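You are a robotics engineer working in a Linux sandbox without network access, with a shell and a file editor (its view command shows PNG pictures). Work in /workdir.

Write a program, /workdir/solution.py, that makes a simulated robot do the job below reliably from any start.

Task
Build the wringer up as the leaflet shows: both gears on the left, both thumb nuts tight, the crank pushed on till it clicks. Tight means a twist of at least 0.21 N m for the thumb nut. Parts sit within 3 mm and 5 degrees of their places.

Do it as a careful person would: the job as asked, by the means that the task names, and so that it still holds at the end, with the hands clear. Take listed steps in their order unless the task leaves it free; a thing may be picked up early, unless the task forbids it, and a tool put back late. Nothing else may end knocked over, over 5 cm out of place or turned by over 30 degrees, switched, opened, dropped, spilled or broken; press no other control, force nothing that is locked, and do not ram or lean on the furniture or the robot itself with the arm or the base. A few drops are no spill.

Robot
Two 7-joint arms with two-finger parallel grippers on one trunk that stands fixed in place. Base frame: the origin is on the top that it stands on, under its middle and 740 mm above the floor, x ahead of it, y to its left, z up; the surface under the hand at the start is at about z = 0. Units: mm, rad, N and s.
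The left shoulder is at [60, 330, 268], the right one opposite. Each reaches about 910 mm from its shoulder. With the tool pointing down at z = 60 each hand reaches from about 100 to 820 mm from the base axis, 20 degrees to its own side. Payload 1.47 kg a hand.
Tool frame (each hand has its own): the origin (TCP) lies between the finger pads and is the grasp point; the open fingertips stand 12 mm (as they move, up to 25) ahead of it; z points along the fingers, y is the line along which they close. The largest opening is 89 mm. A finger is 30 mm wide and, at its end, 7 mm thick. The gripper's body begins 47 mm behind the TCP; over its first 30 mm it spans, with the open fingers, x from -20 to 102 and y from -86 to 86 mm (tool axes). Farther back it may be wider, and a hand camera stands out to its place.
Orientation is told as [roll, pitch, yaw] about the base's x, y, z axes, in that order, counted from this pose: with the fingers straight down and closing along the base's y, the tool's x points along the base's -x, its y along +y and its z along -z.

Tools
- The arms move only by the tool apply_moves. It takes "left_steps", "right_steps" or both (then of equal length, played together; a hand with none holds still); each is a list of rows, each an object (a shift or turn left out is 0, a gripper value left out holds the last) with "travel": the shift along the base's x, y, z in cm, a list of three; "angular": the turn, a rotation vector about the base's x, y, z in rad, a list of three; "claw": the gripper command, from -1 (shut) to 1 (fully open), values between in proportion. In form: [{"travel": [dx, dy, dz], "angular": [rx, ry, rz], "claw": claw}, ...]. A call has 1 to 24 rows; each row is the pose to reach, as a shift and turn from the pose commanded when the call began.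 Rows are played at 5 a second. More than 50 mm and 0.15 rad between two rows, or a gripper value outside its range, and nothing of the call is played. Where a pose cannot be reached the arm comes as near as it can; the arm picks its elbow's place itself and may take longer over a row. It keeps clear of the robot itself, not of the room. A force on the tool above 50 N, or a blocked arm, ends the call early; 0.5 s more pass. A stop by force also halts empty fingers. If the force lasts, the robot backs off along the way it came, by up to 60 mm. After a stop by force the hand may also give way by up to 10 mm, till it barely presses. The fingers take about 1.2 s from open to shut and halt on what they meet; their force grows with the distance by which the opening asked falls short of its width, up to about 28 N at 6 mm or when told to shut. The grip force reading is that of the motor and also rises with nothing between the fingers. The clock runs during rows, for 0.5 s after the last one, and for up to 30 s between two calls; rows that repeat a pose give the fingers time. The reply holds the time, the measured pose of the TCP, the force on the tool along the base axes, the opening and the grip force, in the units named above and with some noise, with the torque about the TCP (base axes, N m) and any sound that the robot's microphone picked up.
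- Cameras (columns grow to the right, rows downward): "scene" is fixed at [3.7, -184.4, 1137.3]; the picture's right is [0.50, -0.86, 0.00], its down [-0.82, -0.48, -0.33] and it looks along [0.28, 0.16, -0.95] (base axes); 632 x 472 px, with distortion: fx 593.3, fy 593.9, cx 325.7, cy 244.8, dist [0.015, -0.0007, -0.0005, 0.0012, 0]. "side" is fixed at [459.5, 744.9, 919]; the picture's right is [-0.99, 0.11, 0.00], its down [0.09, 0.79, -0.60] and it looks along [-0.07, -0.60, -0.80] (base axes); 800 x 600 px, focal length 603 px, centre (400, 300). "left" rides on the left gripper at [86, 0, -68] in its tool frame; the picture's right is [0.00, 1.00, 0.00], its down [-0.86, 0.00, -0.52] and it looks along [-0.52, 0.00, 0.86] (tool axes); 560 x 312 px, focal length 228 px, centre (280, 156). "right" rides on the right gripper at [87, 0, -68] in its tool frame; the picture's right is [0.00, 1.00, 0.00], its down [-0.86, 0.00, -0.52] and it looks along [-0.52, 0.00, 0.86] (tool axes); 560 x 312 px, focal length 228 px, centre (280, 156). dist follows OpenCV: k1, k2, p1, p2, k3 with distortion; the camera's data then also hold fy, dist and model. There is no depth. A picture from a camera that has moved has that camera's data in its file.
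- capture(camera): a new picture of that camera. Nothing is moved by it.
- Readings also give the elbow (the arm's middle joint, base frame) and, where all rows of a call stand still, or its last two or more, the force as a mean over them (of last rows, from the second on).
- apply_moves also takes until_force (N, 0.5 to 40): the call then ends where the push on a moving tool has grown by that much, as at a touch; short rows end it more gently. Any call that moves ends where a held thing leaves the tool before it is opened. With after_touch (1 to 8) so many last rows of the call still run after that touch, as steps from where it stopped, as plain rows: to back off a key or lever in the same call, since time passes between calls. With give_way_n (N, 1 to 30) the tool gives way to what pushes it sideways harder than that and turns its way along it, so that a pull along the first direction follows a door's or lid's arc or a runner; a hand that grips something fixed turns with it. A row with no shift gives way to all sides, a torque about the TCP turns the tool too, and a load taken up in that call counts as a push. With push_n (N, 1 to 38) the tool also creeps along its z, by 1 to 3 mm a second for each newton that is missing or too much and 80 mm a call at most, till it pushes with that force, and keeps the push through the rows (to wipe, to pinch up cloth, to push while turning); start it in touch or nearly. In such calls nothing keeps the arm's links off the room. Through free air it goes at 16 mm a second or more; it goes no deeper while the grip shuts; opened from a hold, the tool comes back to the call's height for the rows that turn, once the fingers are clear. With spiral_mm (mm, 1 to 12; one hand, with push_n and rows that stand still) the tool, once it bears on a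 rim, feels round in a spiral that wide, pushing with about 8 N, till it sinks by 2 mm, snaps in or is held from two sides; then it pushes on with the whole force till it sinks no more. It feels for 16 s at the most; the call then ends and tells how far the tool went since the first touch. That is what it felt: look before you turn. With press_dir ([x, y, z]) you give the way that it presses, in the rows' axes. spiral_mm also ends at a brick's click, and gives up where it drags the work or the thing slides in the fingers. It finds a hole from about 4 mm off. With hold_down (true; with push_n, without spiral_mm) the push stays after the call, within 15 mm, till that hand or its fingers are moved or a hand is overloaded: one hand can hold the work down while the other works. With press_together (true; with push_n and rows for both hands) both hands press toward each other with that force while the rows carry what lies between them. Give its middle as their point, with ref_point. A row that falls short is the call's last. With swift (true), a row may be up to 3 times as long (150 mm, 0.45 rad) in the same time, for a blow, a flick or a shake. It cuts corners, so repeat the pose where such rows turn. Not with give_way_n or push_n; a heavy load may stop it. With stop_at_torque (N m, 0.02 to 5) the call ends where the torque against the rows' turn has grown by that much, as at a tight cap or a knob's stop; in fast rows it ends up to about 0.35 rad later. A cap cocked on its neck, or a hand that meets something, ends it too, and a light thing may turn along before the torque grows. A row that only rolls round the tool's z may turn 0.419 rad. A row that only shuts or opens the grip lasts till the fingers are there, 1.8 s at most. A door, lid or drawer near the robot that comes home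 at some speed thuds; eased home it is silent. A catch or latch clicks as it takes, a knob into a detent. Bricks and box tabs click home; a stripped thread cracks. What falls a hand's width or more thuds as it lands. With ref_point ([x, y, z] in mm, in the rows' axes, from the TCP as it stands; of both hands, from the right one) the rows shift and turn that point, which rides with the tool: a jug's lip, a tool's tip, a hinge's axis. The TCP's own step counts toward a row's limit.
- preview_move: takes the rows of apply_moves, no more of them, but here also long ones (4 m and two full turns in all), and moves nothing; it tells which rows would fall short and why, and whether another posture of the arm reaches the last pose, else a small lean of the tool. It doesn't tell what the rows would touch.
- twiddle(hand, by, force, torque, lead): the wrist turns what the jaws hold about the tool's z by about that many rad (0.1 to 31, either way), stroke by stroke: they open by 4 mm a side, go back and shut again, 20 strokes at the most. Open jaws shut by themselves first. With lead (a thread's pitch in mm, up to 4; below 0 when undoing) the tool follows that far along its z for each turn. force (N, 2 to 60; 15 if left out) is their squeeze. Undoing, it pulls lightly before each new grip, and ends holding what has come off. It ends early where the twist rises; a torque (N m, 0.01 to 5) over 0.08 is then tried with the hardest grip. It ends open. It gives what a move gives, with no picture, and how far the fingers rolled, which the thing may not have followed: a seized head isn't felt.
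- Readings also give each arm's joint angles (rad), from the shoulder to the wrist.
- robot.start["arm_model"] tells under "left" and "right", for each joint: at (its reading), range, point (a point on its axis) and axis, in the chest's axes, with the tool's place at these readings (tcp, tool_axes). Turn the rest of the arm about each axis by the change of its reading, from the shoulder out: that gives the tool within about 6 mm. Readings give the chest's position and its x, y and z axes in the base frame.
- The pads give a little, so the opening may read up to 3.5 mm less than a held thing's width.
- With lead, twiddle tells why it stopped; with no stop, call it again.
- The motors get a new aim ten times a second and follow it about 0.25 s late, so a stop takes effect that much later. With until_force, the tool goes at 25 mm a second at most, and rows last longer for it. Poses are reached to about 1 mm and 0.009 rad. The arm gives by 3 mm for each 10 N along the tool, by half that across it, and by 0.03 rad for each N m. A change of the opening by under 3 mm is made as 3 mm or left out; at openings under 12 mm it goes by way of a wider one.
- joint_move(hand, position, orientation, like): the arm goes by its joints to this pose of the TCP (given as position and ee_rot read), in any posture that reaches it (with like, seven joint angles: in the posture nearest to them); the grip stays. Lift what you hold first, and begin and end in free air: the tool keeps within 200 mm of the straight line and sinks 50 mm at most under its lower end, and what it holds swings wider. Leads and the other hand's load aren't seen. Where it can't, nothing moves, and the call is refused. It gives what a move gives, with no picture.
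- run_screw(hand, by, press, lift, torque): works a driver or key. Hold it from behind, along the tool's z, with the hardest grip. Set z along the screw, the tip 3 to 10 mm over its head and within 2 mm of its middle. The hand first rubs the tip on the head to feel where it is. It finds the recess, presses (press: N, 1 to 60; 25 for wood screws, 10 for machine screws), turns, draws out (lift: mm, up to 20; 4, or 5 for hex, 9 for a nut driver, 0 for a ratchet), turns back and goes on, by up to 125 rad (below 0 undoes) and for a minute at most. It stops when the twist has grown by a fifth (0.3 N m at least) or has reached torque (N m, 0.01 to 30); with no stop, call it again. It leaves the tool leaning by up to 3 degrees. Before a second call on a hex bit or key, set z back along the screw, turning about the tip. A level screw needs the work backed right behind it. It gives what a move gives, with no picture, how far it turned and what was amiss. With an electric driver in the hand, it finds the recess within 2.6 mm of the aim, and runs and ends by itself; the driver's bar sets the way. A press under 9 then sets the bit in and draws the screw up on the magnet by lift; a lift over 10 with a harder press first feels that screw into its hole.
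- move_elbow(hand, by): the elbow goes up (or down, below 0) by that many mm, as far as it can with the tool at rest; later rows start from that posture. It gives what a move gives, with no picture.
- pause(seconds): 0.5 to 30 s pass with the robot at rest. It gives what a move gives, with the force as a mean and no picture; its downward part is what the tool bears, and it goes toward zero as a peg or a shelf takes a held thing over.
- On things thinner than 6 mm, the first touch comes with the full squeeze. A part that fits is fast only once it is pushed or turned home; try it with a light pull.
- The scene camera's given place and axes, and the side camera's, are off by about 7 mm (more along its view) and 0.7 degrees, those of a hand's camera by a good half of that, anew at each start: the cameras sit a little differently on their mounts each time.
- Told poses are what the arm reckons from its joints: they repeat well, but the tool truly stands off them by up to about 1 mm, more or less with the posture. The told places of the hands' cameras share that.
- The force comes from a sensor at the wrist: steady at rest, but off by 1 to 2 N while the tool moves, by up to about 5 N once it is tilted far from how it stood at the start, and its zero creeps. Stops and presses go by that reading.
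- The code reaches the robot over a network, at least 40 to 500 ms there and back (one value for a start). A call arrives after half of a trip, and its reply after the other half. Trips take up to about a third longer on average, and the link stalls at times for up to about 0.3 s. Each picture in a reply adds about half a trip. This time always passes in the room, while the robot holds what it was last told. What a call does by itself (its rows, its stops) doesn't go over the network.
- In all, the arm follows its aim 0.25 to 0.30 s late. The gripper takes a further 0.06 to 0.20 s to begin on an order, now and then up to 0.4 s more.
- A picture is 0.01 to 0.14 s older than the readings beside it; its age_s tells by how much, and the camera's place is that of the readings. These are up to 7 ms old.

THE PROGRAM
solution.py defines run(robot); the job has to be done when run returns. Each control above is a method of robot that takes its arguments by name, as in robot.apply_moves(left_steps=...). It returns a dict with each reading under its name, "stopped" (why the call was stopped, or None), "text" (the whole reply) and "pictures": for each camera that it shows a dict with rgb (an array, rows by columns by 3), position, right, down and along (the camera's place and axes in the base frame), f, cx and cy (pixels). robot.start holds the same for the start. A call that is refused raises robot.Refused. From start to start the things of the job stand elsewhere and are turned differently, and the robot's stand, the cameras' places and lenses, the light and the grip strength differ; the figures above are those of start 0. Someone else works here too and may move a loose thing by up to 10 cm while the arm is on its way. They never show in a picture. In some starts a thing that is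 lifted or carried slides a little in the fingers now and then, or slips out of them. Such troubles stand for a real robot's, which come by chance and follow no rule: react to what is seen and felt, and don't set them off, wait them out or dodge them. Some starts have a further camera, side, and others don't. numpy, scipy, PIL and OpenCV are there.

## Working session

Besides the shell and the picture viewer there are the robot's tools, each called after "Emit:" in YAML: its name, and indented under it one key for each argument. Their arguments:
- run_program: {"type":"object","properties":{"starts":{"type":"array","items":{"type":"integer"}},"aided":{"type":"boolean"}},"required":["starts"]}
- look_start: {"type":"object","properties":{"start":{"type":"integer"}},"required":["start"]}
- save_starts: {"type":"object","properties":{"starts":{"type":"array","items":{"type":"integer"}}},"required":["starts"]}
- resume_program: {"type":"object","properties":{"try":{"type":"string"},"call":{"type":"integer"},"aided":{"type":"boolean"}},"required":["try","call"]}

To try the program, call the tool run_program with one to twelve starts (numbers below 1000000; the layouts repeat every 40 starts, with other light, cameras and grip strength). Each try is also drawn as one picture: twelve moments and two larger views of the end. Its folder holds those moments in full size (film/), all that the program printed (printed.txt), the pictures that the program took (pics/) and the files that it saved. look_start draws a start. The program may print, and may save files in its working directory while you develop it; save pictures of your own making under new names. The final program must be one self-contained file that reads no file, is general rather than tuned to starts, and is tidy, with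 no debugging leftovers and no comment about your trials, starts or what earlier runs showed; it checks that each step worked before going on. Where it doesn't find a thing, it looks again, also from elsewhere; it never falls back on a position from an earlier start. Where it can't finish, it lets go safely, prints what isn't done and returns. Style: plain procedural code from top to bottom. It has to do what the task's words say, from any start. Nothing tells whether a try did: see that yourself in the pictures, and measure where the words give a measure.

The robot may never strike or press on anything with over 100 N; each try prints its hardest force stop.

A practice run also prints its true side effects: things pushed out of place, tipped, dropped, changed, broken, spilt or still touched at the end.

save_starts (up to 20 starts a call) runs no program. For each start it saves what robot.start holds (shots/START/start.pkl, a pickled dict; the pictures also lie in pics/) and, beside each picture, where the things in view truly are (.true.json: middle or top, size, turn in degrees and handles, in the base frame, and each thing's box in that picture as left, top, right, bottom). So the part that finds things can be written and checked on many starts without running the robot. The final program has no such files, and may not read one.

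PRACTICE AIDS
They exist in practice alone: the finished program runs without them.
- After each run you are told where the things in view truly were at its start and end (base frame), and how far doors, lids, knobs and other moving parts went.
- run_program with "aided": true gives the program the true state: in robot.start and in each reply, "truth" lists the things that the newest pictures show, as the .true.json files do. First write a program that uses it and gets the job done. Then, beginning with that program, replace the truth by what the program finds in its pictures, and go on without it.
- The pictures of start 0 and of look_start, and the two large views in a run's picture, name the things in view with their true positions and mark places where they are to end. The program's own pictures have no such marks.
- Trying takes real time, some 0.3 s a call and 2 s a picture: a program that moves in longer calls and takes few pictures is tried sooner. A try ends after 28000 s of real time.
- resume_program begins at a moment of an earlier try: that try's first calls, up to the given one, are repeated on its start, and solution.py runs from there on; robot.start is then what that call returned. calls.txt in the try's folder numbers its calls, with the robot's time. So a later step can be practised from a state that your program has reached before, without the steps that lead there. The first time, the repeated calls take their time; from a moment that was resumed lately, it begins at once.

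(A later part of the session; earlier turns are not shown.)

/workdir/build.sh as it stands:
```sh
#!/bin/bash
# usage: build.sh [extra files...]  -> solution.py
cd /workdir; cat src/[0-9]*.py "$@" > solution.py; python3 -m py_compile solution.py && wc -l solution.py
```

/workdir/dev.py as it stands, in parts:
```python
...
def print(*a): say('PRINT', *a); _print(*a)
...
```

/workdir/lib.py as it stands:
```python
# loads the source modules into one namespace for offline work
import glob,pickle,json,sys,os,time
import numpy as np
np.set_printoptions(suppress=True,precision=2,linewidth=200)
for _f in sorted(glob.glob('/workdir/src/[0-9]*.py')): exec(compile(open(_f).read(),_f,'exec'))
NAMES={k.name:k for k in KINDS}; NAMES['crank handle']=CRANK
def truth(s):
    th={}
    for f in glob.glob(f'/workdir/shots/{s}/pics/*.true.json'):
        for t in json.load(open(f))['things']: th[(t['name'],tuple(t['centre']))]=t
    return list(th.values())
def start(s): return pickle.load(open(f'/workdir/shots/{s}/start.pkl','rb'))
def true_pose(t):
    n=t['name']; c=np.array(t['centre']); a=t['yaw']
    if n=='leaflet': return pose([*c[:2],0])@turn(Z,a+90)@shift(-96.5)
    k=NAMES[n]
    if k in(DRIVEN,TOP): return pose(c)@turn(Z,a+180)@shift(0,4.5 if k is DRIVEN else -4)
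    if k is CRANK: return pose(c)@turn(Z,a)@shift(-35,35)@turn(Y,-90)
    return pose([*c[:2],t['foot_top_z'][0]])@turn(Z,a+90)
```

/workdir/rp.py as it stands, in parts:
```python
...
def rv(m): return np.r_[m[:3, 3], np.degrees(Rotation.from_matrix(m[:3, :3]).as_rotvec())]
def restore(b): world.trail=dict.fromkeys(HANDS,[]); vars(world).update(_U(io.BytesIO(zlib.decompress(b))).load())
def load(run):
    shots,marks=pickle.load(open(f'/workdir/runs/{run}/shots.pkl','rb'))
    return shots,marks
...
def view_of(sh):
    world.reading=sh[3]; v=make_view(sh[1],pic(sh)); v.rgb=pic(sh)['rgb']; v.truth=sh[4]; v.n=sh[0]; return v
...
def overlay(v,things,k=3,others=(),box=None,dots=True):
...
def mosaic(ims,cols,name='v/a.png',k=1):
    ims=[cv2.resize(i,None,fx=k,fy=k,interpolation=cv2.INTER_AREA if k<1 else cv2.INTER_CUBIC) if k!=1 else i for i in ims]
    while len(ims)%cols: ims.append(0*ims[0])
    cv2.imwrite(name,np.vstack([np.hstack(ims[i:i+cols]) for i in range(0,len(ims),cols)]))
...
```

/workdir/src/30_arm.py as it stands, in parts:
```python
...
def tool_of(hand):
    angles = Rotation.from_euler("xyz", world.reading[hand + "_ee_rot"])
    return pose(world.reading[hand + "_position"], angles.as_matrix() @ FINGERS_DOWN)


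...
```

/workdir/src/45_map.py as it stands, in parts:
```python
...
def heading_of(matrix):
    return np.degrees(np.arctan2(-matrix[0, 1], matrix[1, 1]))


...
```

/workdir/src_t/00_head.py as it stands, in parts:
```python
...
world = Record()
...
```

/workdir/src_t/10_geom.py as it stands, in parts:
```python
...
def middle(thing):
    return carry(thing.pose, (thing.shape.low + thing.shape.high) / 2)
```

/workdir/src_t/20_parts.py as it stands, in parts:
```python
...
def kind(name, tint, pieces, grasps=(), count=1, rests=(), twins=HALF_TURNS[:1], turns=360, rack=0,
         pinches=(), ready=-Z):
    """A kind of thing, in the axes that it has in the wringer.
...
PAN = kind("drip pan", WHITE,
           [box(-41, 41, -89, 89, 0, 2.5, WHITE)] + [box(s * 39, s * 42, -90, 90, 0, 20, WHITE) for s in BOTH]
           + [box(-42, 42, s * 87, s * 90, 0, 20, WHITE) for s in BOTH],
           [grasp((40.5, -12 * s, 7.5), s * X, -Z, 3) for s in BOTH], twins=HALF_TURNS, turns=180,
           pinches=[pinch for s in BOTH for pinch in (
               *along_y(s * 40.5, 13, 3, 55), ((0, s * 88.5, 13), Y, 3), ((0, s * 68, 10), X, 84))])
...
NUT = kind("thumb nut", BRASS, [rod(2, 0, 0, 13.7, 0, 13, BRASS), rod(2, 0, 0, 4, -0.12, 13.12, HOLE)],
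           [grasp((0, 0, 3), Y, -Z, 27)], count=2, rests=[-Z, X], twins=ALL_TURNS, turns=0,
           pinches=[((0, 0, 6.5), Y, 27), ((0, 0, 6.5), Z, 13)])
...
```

```bash
cd /workdir; for s in 248 247; do echo "#### $s"; awk '/===== left thumb nut/{f=1} f' runs/047_start$s/log.txt | grep -v "route none\|plan_relay\|claim\|=====" | cut -c1-170 | head -75; done
```

```text
#### 248
[181 364] examine 0.83 [-0.1 -0.2  0. ] cpu 0.0
[186 372] pick_up thumb nut right sup 0.83 moved [0.4 0.4 0. ] width 27.6 cost 1.9 lean 62 cpu 0.5
[186 372] REFUSED joint_move right it found no way there; nothing moved
[186 372]    from [-0.07, 0.64, -0.46, 1.77, -0.25, 1.74, 2.64] to [-0.36, -0.06, 0.12, 2.6, -1.02, 1.02, -1.04] other [1.28, -0.24, 0.02, 2.19, -0.33, 0.78, -2.43] [ 344
[186 372]    preview right hand would fall short: row 1 (row 1: the arm would meet the other arm; short by 17.0 mm and 1.309 rad; another posture of the arm reaches the l
[193 381] REFUSED joint_move right it found no way there; nothing moved
[193 381]    from [-0.93, -0.03, -0.02, 2.52, -1.15, 0.07, 1.08] to [-1.51, -0.07, 0.37, 2.58, -1.51, -0.21, -0.03] other [1.28, -0.24, 0.02, 2.19, -0.33, 0.78, -2.43] [ 
[193 381]    preview every row is in reach
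[196 384] REFUSED joint_move right it found no way there; nothing moved
[196 384]    from [-0.96, -0.13, -0.25, 2.61, -1.37, -0.05, 1.06] to [-1.44, -0.14, 0.13, 2.64, -1.62, -0.28, -0.08] other [1.28, -0.24, 0.02, 2.19, -0.33, 0.78, -2.43] [
[196 384]    preview every row is in reach
[199 390] REFUSED joint_move right it found no way there; nothing moved
[199 390]    from [-0.96, -0.13, -0.25, 2.61, -1.38, -0.05, 1.07] to [-1.45, -0.13, 0.14, 2.64, -1.64, -0.28, -0.05] other [1.28, -0.15, -1.88, 1.5, 0.0, 1.9, 0.7] [ 296.
[199 390]    preview every row is in reach
[201 392] REFUSED joint_move right it found no way there; nothing moved
[201 392]    from [-0.89, -0.09, -0.19, 2.57, -1.28, 0.02, 1.09] to [-1.47, -0.1, 0.24, 2.62, -1.53, -0.24, -0.09] other [1.28, -0.15, -1.88, 1.5, 0.0, 1.9, 0.7] [ 325.4 
[201 392]    preview every row is in reach
[203 395] REFUSED joint_move right it found no way there; nothing moved
[203 395]    from [-0.89, -0.09, -0.19, 2.57, -1.26, 0.02, 1.07] to [-1.47, -0.1, 0.24, 2.62, -1.53, -0.24, -0.09] other [1.28, -0.15, -1.88, 1.5, 0.0, 1.9, 0.7] [ 325.4 
[203 395]    preview every row is in reach
[205 396] REFUSED joint_move right it found no way there; nothing moved
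[205 396]    from [-0.89, -0.09, -0.19, 2.57, -1.26, 0.02, 1.07] to [-1.4, -0.1, 0.18, 2.61, -1.58, -0.24, -0.04] other [1.28, -0.15, -1.88, 1.5, 0.0, 1.9, 0.7] [ 324.  -
[205 396]    preview every row is in reach
[207 398] REFUSED joint_move right it found no way there; nothing moved
[207 398]    from [-0.89, -0.09, -0.19, 2.57, -1.26, 0.02, 1.07] to [-1.4, -0.1, 0.18, 2.61, -1.58, -0.24, -0.04] other [1.28, -0.15, -1.88, 1.5, 0.0, 1.9, 0.7] [ 324.  -
[207 398]    preview every row is in reach
[209 399] REFUSED joint_move right it found no way there; nothing moved
[209 399]    from [-0.89, -0.09, -0.19, 2.57, -1.27, 0.02, 1.08] to [-1.4, -0.11, 0.18, 2.61, -1.57, -0.24, -0.05] other [1.28, -0.15, -1.88, 1.5, 0.0, 1.9, 0.7] [ 324.6 
[209 399]    preview every row is in reach
[211 401] REFUSED joint_move right it found no way there; nothing moved
[211 401]    from [-0.89, -0.09, -0.19, 2.57, -1.27, 0.02, 1.08] to [-1.4, -0.11, 0.18, 2.61, -1.57, -0.24, -0.05] other [1.28, -0.15, -1.88, 1.5, 0.0, 1.9, 0.7] [ 324.6 
[211 401]    preview every row is in reach
[212 401] PRINT left thumb nut: no clear way for the right arm
[219 412]    apply_moves right [295.1, -578.6, 27.5] [-0.6, 0.9, 1.2] 27.6 | stopped in row 6 (right hand): the force on the tool changed by as much as was asked; the com
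[226 424] identify 1 views at [ 279.9 -578.4    0. ]: thumb nut 0.89 [ 279.5 -578.2    6.6] up [0. 0. 1.] cpu 0.1
[229 429] identify 2 views at [ 279.9 -578.4    0. ]: thumb nut 0.83 [ 279.5 -578.3    6.6] up [ 0. -0.  1.] cpu 2.4
[229 429] put_down thumb nut at [ 294.5 -578.4   27.3] cpu 4.0
[237 452] examine 0.68 [-0.3 -0.2  0. ] cpu 0.0
[242 460] pick_up thumb nut right sup 0.68 moved [0.5 0.4 0. ] width 27.6 cost 1.9 lean 62 cpu 0.5
[247 469]    apply_moves right [259.3, -540.5, 29.2] [0.1, -0.1, -0.2] 27.6 | stopped in row 6 (right hand): the force on the tool changed by as much as was asked; the co
[254 480] identify 1 views at [ 280.  -540.6    0. ]: thumb nut 0.74 [ 278.2 -542.1   13.7] up [-1. -0.  0.] cpu 0.1
[257 486] identify 2 views at [ 280.  -540.6    0. ]: thumb nut 0.86 [ 278.6 -542.8   13.7] up [-1. -0.  0.] cpu 3.3
[257 486] put_down thumb nut at [ 259.3 -540.3   28.8] cpu 4.9
[264 499] examine 0.91 [ 0.1 -0.5  0.1] cpu 0.0
[266 501]    apply_moves right [291.2, -544.0, 47.6] [0.1, 1.0, 1.1] 43.6 | stopped in row 2 (right hand): the force on the tool changed by as much as was asked; the comm
[266 502] PRINT left thumb nut: the thumb nut does not lie as it was seen
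[275 516] identify 1 views at [ 275.  -552.8    0. ]: thumb nut 0.57 [ 278.1 -543.6   13.7] up [-1. -0.  0.] cpu 0.7
[278 522] identify 2 views at [ 275.  -552.8    0. ]: thumb nut 0.83 [ 278.7 -543.3   13.7] up [-1. -0.  0.] cpu 3.6
[278 522] find_again thumb nut cpu 6.1
[286 540] examine 0.85 [-0.2 -1.   0.1] cpu 0.0
[288 542]    apply_moves right [294.2, -541.9, 44.5] [-0.2, 1.5, 2.5] 42.8 | stopped in row 2 (right hand): the force on the tool changed by as much as was asked; the com
[288 543] PRINT left thumb nut: the thumb nut does not lie as it was seen
[297 559] identify 1 views at [ 275.  -552.8    0. ]: thumb nut 0.67 [ 278.2 -543.6   13.7] up [-1. -0.  0.] cpu 0.8
[300 565] identify 2 views at [ 275.  -552.8    0. ]: thumb nut 0.83 [ 278.4 -543.4   13.7] up [-1.  0. -0.] cpu 3.3
[300 565] find_again thumb nut cpu 5.6
[307 579] examine 0.88 [0.9 0.6 0.2] cpu 0.0
[309 580]    apply_moves right [289.8, -542.7, 47.6] [-0.6, 1.2, 2.6] 43.2 | stopped in row 2 (right hand): the force on the tool changed by as much as was asked; the com
[309 582] PRINT left thumb nut: the thumb nut does not lie as it was seen
[318 595] identify 1 views at [ 275.  -552.8    0. ]: thumb nut 0.66 [ 278.1 -543.9   13.7] up [-1.  0.  0.] cpu 0.7
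[321 602] identify 2 views at [ 275.  -552.8    0. ]: thumb nut 0.82 [ 278.5 -543.8   13.7] up [-1. -0. -0.] cpu 3.2
[321 602] find_again thumb nut cpu 5.4
[328 614] examine 0.93 [-0.1 -0.1  0.1] cpu 0.0
[330 616]    apply_moves right [292.2, -544.3, 47.8] [0.3, 0.8, 1.7] 43.6 | stopped in row 2 (right hand): the force on the tool changed by as much as was asked; the comm
[330 617] PRINT left thumb nut: the thumb nut does not lie as it was seen
[339 631] identify 1 views at [ 275.  -552.8    0. ]: thumb nut 0.70 [ 277.9 -543.8   13.7] up [-1.  0.  0.] cpu 0.7
[342 638] identify 2 views at [ 275.  -552.8    0. ]: thumb nut 0.86 [ 278.4 -543.5   13.7] up [-1.  0. -0.] cpu 3.5
[342 638] find_again thumb nut cpu 6.0
[350 655] examine 0.92 [0.1 0.1 0.1] cpu 0.0
[352 657]    apply_moves right [293.8, -543.2, 44.2] [-0.1, 1.6, 1.7] 42.8 | stopped in row 2 (right hand): the force on the tool changed by as much as was asked; the com
[352 658] PRINT left thumb nut: the thumb nut does not lie as it was seen
[361 673] identify 1 views at [ 275.  -552.8    0. ]: thumb nut 0.66 [ 278.4 -543.5   13.7] up [-1. -0.  0.] cpu 0.7
[364 680] identify 2 views at [ 275.  -552.8    0. ]: thumb nut 0.81 [ 278.5 -543.4   13.7] up [-1.  0. -0.] cpu 3.4
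[364 680] find_again thumb nut cpu 5.8
[371 693] examine 0.86 [0.8 0.3 0.1] cpu 0.0
[373 695]    apply_moves right [290.3, -544.5, 47.7] [-0.2, 1.0, 1.6] 43.2 | stopped in row 2 (right hand): the force on the tool changed by as much as was asked; the com
#### 247
[187 389] examine 0.83 [-1.5  0.   0.1] cpu 0.0
[191 396] PRINT left thumb nut: the thumb nut was not caught
[200 412] identify 1 views at [ 170.  -325.3    0. ]: thumb nut 0.96 [ 171.1 -326.6    6.6] up [-0. -0.  1.] cpu 0.9
[204 421] identify 2 views at [ 170.  -325.3    0. ]: thumb nut 0.91 [ 171.  -327.     6.6] up [-0. -0.  1.] cpu 2.3
[204 421] find_again thumb nut cpu 5.2
[213 447] examine 0.83 [-3.  -0.1  0. ] cpu 0.0
[218 455] pick_up thumb nut right sup 0.83 moved [0.2 1.4 0. ] width 27.4 cost 2.9 lean 42 cpu 0.8
[222 464]    apply_moves right [262.8, -272.6, 28.1] [1.1, -0.2, 3.2] 26.6 | stopped in row 7 (right hand): the force on the tool changed by as much as was asked; the com
[230 484] identify 1 views at [ 245.4 -255.5    0. ]: thumb nut 0.74 [ 248.4 -255.1   13.7] up [-1.  0.  0.] cpu 0.1
[233 490] identify 2 views at [ 245.4 -255.5    0. ]: thumb nut 0.80 [ 248.5 -254.9   13.7] up [-1.  0. -0.] cpu 1.9
[233 490] put_down thumb nut at [ 262.1 -272.4   27.8] cpu 4.4
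[240 503] examine 0.89 [ 0.1 -0.2  0. ] cpu 0.0
[245 512] pick_up thumb nut left sup 0.89 moved [-0.3  0.1  0.1] width 28.1 cost 2.2 lean 27 cpu 0.4
[251 522]    apply_moves left [398.6, -137.3, 56.1] [0.2, -5.6, -3.2] 28.1 | stopped in row 8 (left hand): the force on the tool changed by as much as was asked; the comm
[261 543] identify 1 views at [ 412.4 -123.4    0. ]: thumb nut 0.32 [ 405.6 -151.8   13.7] up [-1.  0. -0.] cpu 0.1
[267 555] identify 2 views at [ 412.4 -123.4    0. ]: thumb nut 0.90 [ 402.1 -161.7   13.5] up [-0.9  0.3  0. ] cpu 1.9
[267 555] put_down thumb nut at [ 406.4 -128.8   24. ] cpu 4.7
[276 574] examine 0.96 [ 0.1 -0.1  0.1] cpu 0.0
[278 576]    apply_moves right [412.2, -165.4, 48.9] [0.2, 0.2, 2.6] 32.9 | stopped in row 2 (right hand): the force on the tool changed by as much as was asked; the comm
[278 577] PRINT left thumb nut: the thumb nut does not lie as it was seen
[288 593] identify 1 views at [ 400.  -162.8    0. ]: thumb nut 0.86 [ 402.3 -160.8   13.7] up [-1.  0. -0.] cpu 0.7
[293 605] identify 2 views at [ 400.  -162.8    0. ]: thumb nut 0.89 [ 401.9 -161.7   13.7] up [-1. -0. -0.] cpu 1.9
[293 605] find_again thumb nut cpu 6.5
[302 624] examine 0.95 [-0.1 -0.4  0. ] cpu 0.0
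[304 626]    apply_moves right [412.0, -165.4, 48.9] [0.1, -0.2, 3.4] 33.3 | stopped in row 2 (right hand): the force on the tool changed by as much as was asked; the com
[304 627] PRINT left thumb nut: the thumb nut does not lie as it was seen
[314 643] identify 1 views at [ 400.  -162.8    0. ]: thumb nut 0.87 [ 402.4 -161.    13.7] up [-1. -0. -0.] cpu 0.9
[319 656] identify 2 views at [ 400.  -162.8    0. ]: thumb nut 0.84 [ 402.  -161.4   13.7] up [-1.  0. -0.] cpu 3.5
[319 656] find_again thumb nut cpu 8.6
[328 676] examine 0.96 [-0.3 -0.1  0.2] cpu 0.0
[330 678]    apply_moves right [412.7, -164.7, 49.0] [0.0, 0.3, 2.6] 32.6 | stopped in row 2 (right hand): the force on the tool changed by as much as was asked; the comm
[330 679] PRINT left thumb nut: the thumb nut does not lie as it was seen
[340 697] identify 1 views at [ 400.  -162.8    0. ]: thumb nut 0.85 [ 402.6 -161.    13.8] up [-1. -0. -0.] cpu 0.7
[345 708] identify 2 views at [ 400.  -162.8    0. ]: thumb nut 0.91 [ 402.3 -161.5   13.7] up [-1.  0. -0.] cpu 1.7
[345 708] find_again thumb nut cpu 6.5
[354 727] examine 0.96 [-0.4 -0.5  0. ] cpu 0.0
[356 729]    apply_moves right [413.7, -166.2, 48.8] [0.3, -0.4, 3.1] 33.3 | stopped in row 2 (right hand): the force on the tool changed by as much as was asked; the com
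[356 730] PRINT left thumb nut: the thumb nut does not lie as it was seen
[366 749] identify 1 views at [ 400.  -162.8    0. ]: thumb nut 0.83 [ 402.4 -160.8   13.7] up [-1. -0. -0.] cpu 0.8
[371 761] identify 2 views at [ 400.  -162.8    0. ]: thumb nut 0.90 [ 402.  -161.5   13.7] up [-1.  0. -0.] cpu 1.6
[371 761] find_again thumb nut cpu 8.5
[380 780] examine 0.91 [-0.5 -0.7 -0. ] cpu 0.0
[382 782]    apply_moves right [411.8, -165.0, 49.1] [-0.6, 0.1, 3.0] 33.3 | stopped in row 2 (right hand): the force on the tool changed by as much as was asked; the com
[382 783] PRINT left thumb nut: the thumb nut does not lie as it was seen
[392 801] identify 1 views at [ 402.5 -162.8    0. ]: thumb nut 0.87 [ 402.4 -161.1   13.8] up [-1. -0. -0.] cpu 0.7
[397 812] identify 2 views at [ 402.5 -162.8    0. ]: thumb nut 0.91 [ 402.1 -161.5   13.7] up [-1.  0. -0.] cpu 1.6
[397 812] find_again thumb nut cpu 7.7
[406 832] examine 0.97 [ 0.1 -0.4  0. ] cpu 0.0
[408 834]    apply_moves right [411.8, -165.8, 49.0] [-0.3, -0.5, 2.8] 33.7 | stopped in row 2 (right hand): the force on the tool changed by as much as was asked; the co
[408 835] PRINT left thumb nut: the thumb nut does not lie as it was seen
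[418 852] identify 1 views at [ 400.  -162.8    0. ]: thumb nut 0.88 [ 402.5 -160.9   13.7] up [-1. -0. -0.] cpu 0.7
[423 863] identify 2 views at [ 400.  -162.8    0. ]: thumb nut 0.93 [ 402.  -161.7   13.7] up [-1.  0. -0.] cpu 1.8
[423 863] find_again thumb nut cpu 6.4
[432 881] examine 0.96 [-0.5 -0.2  0.1] cpu 0.0
[434 883]    apply_moves right [412.2, -165.9, 48.8] [-0.5, 0.0, 2.7] 32.9 | stopped in row 2 (right hand): the force on the tool changed by as much as was asked; the com
[434 884] PRINT left thumb nut: the thumb nut does not lie as it was seen
[444 902] identify 1 views at [ 400.  -162.8    0. ]: thumb nut 0.86 [ 402.4 -160.9   13.7] up [-1. -0. -0.] cpu 0.7
[449 914] identify 2 views at [ 400.  -162.8    0. ]: thumb nut 0.90 [ 402.1 -161.5   13.7] up [-1.  0. -0.] cpu 1.6
[449 914] find_again thumb nut cpu 7.9
[458 931] examine 0.95 [-0.4 -0.2  0. ] cpu 0.0
[460 933]    apply_moves right [412.8, -165.9, 48.5] [0.1, -0.3, 2.1] 32.9 | stopped in row 2 (right hand): the force on the tool changed by as much as was asked; the com
[460 934] PRINT left thumb nut: the thumb nut does not lie as it was seen
[470 952] identify 1 views at [ 402.5 -162.8    0. ]: thumb nut 0.91 [ 402.8 -160.8   13.8] up [-1. -0. -0.] cpu 0.6
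[475 963] identify 2 views at [ 402.5 -162.8    0. ]: thumb nut 0.95 [ 402.2 -161.6   13.7] up [-1. -0. -0.] cpu 1.8
[475 963] find_again thumb nut cpu 7.5
[484 982] examine 0.97 [ 0.5 -0.1  0.1] cpu 0.0
[486 984]    apply_moves right [411.8, -165.3, 48.6] [0.8, -0.3, 3.5] 33.3 | stopped in row 2 (right hand): the force on the tool changed by as much as was asked; the com
[486 985] PRINT left thumb nut: the thumb nut does not lie as it was seen
[495 1001] identify 1 views at [ 402.5 -162.8    0. ]: thumb nut 0.94 [ 402.5 -161.    13.8] up [-1. -0. -0.] cpu 0.8
[500 1013] identify 2 views at [ 402.5 -162.8    0. ]: thumb nut 0.94 [ 402.1 -161.7   13.7] up [-1.  0. -0.] cpu 1.7
[500 1013] find_again thumb nut cpu 6.8
[509 1031] examine 0.96 [ 0.3 -0.4  0.2] cpu 0.0
[511 1033]    apply_moves right [411.5, -165.4, 48.6] [0.2, 0.0, 1.9] 33.7 | stopped in row 2 (right hand): the force on the tool changed by as much as was asked; the com
[511 1034] PRINT left thumb nut: the thumb nut does not lie as it was seen
[520 1050] identify 1 views at [ 402.5 -162.8    0. ]: thumb nut 0.93 [ 402.4 -160.9   13.8] up [-1. -0. -0.] cpu 0.6
```

```bash
cd /workdir && for s in 253 244 247 227 234; do echo "#### $s"; grep "comes_off\|tighten\|PRINT.*upside\|hold nothing" runs/047_start$s/log.txt | cut -c1-150; done; grep -h "does not lie" runs/04[013]*/log.txt runs/03*/log.txt | wc -l; for f in runs/0[34][0-3]*/printed.txt; do n=$(grep -c "does not lie" $f); [ $n -gt 1 ] && echo $f $n; done
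```

```text
#### 253
[297 564]    twiddle left [309.0, 210.2, 209.2] [-0.4, 0.8, 0.2] 0.0 | fingers rolled: 0.0 / strokes: 0 / stopped: the jaws are shut, and hold nothing
[300 570]    twiddle left [309.1, 209.8, 208.4] [-0.3, 0.9, 0.3] 0.0 | fingers rolled: 0.0 / strokes: 0 / stopped: the jaws are shut, and hold nothing
[300 573] tighten False cpu 0.0
[304 579] comes_off True [309.0, 210.7, 215.6] [-0.3, 0.5, -0.4] cpu 0.0
[304 579] PRINT left thumb nut: the left thumb nut is upside down
[425 936] tighten True cpu 0.1
[528 1112]    twiddle left [310.1, -9.6, 208.4] [-1.0, 0.8, 0.7] 0.0 | fingers rolled: 0.0 / strokes: 0 / stopped: the jaws are shut, and hold nothing
[531 1118]    twiddle left [309.7, -9.5, 208.4] [-0.9, 0.5, 1.3] 0.0 | fingers rolled: 0.0 / strokes: 0 / stopped: the jaws are shut, and hold nothing
[531 1121] tighten False cpu 0.0
[535 1128] comes_off True [310.2, -9.4, 216.2] [-0.8, 0.9, 0.0] cpu 0.0
[535 1128] PRINT right thumb nut: the right thumb nut is upside down
[627 1284]    twiddle right [310.5, -9.0, 208.5] [-0.3, 0.2, -0.7] 0.0 | fingers rolled: 0.0 / strokes: 0 / stopped: the jaws are shut, and hold nothi
[630 1290]    twiddle right [310.5, -9.0, 208.5] [-0.6, -0.2, 0.5] 0.0 | fingers rolled: 0.0 / strokes: 0 / stopped: the jaws are shut, and hold nothi
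[630 1292] tighten False cpu 0.0
[634 1300] comes_off True [310.3, -9.4, 215.5] [-0.4, 0.3, -1.2] cpu 0.0
[634 1300] PRINT right thumb nut: the right thumb nut is upside down
[788 1730] tighten True cpu 0.1
#### 244
[280 627]    twiddle right [361.1, -140.2, 208.4] [-0.2, 0.0, 0.2] 0.0 | fingers rolled: 0.0 / strokes: 0 / stopped: the jaws are shut, and hold nothi
[280 630] tighten False cpu 0.0
[284 638] comes_off True [361.1, -140.1, 215.1] [0.1, 0.1, -0.5] cpu 0.0
[284 638] PRINT left thumb nut: the left thumb nut is upside down
[400 1060] tighten True cpu 0.1
[510 1295]    twiddle right [360.8, -359.7, 208.5] [-0.2, -0.1, 0.0] 0.0 | fingers rolled: 0.0 / strokes: 0 / stopped: the jaws are shut, and hold not
[510 1298] tighten False cpu 0.0
[514 1306] comes_off True [360.3, -359.9, 215.3] [0.0, -0.2, -0.9] cpu 0.0
[514 1306] PRINT right thumb nut: the right thumb nut is upside down
[645 1755] tighten True cpu 0.1
#### 247
[673 1553] tighten True cpu 0.1
[779 1752]    twiddle right [309.5, -110.7, 208.4] [-0.4, 0.5, -0.5] 0.0 | fingers rolled: 0.0 / strokes: 0 / stopped: the jaws are shut, and hold not
[782 1758]    twiddle right [309.4, -110.1, 208.4] [-0.2, 0.7, -0.6] 0.0 | fingers rolled: 0.0 / strokes: 0 / stopped: the jaws are shut, and hold not
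[782 1761] tighten False cpu 0.0
[786 1769] comes_off True [309.3, -110.5, 215.9] [-0.4, 0.6, -1.5] cpu 0.0
[786 1769] PRINT right thumb nut: the right thumb nut is upside down
[913 2156] tighten True cpu 0.1
#### 227
[298 650]    twiddle left [310.4, 209.7, 208.3] [0.8, 0.1, 0.0] 0.0 | fingers rolled: 0.0 / strokes: 0 / stopped: the jaws are shut, and hold nothing
[301 657]    twiddle left [309.5, 210.2, 208.3] [0.5, -0.2, -0.4] 0.0 | fingers rolled: 0.0 / strokes: 0 / stopped: the jaws are shut, and hold nothin
[301 660] tighten False cpu 0.0
[305 668] comes_off True [309.3, 210.4, 214.9] [0.4, -0.3, -0.8] cpu 0.0
[305 668] PRINT left thumb nut: the left thumb nut is upside down
[437 1093] tighten True cpu 0.1
[514 1678] tighten False cpu 0.3
[517 1684] comes_off True [309.8, -9.8, 213.8] [0.4, -0.9, -1.1] cpu 0.0
[517 1684] PRINT right thumb nut: the right thumb nut is upside down
[629 2090] tighten True cpu 0.1
#### 234
[285 562] tighten False cpu 0.0
[289 569] comes_off True [360.2, 159.4, 216.1] [0.2, -0.1, -0.1] cpu 0.0
[289 569] PRINT left thumb nut: the left thumb nut is upside down
[440 1032] tighten True cpu 0.1
[589 1500] tighten True cpu 0.1
33
runs/030_start129/printed.txt 2
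runs/031_start164/printed.txt 3
runs/031_start176/printed.txt 2
```

```bash
cd /workdir && ./build.sh >/dev/null && cat > t_x.py <<'EOF'
from rp import *
shots,marks=load('047_start247')
m=[m for m in marks if m[0]=='pick_up' and m[1]<=302][-1]; restore(m[2])
for p in world.parts: print(p.kind.name,middle(p).round(),p.sure,round(heading_of(p.pose)))
ims=[]
for s in shots:
    if 285<=s[0]<=303:
        v=view_of(s); print(s[0],s[1],rv(tool_of(s[1])).round())
        ims.append(overlay(v,[p for p in world.parts if p.sure and p.kind in (NUT,PAN)],k=2)[:624,:1120])
mosaic(ims[-4:],2,k=0.8)
EOF
python3 t_x.py
```

```text
feed board [437. 324.  17.] True 1
feed board [346. 284.  17.] True 8
top bar [290.  -0. 165.] True 0
driven roller [198. 311.  30.] True 0
top roller [272. 319.  31.] True 0
drip pan [ 385. -282.   10.] True -5
crank [592. 321.  12.] True 12
bearing fork [ 179. -123.   25.] True -85
bearing fork [ 271. -363.   25.] True 11
pressure block [ 263. -205.   11.] True -22
pressure block [ 174. -221.   11.] True -39
thumb nut [ 402. -162.   14.] True 157
thumb nut [ 411. -404.    7.] True 180
pressure spring [ 201. -383.    9.] True 0
pressure spring [162.  77.   9.] True 0
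285 right [ 404. -158.  292. -157.  -65.  -29.]
288 right [ 401. -186.  114. -116. -116.  -21.]
293 left [ 410. -169.  112.  166.  -68.    5.]
299 right [ 429. -172.  118. -167.   34.   40.]
302 right [ 417. -168.   74. -166.   35.   40.]
```

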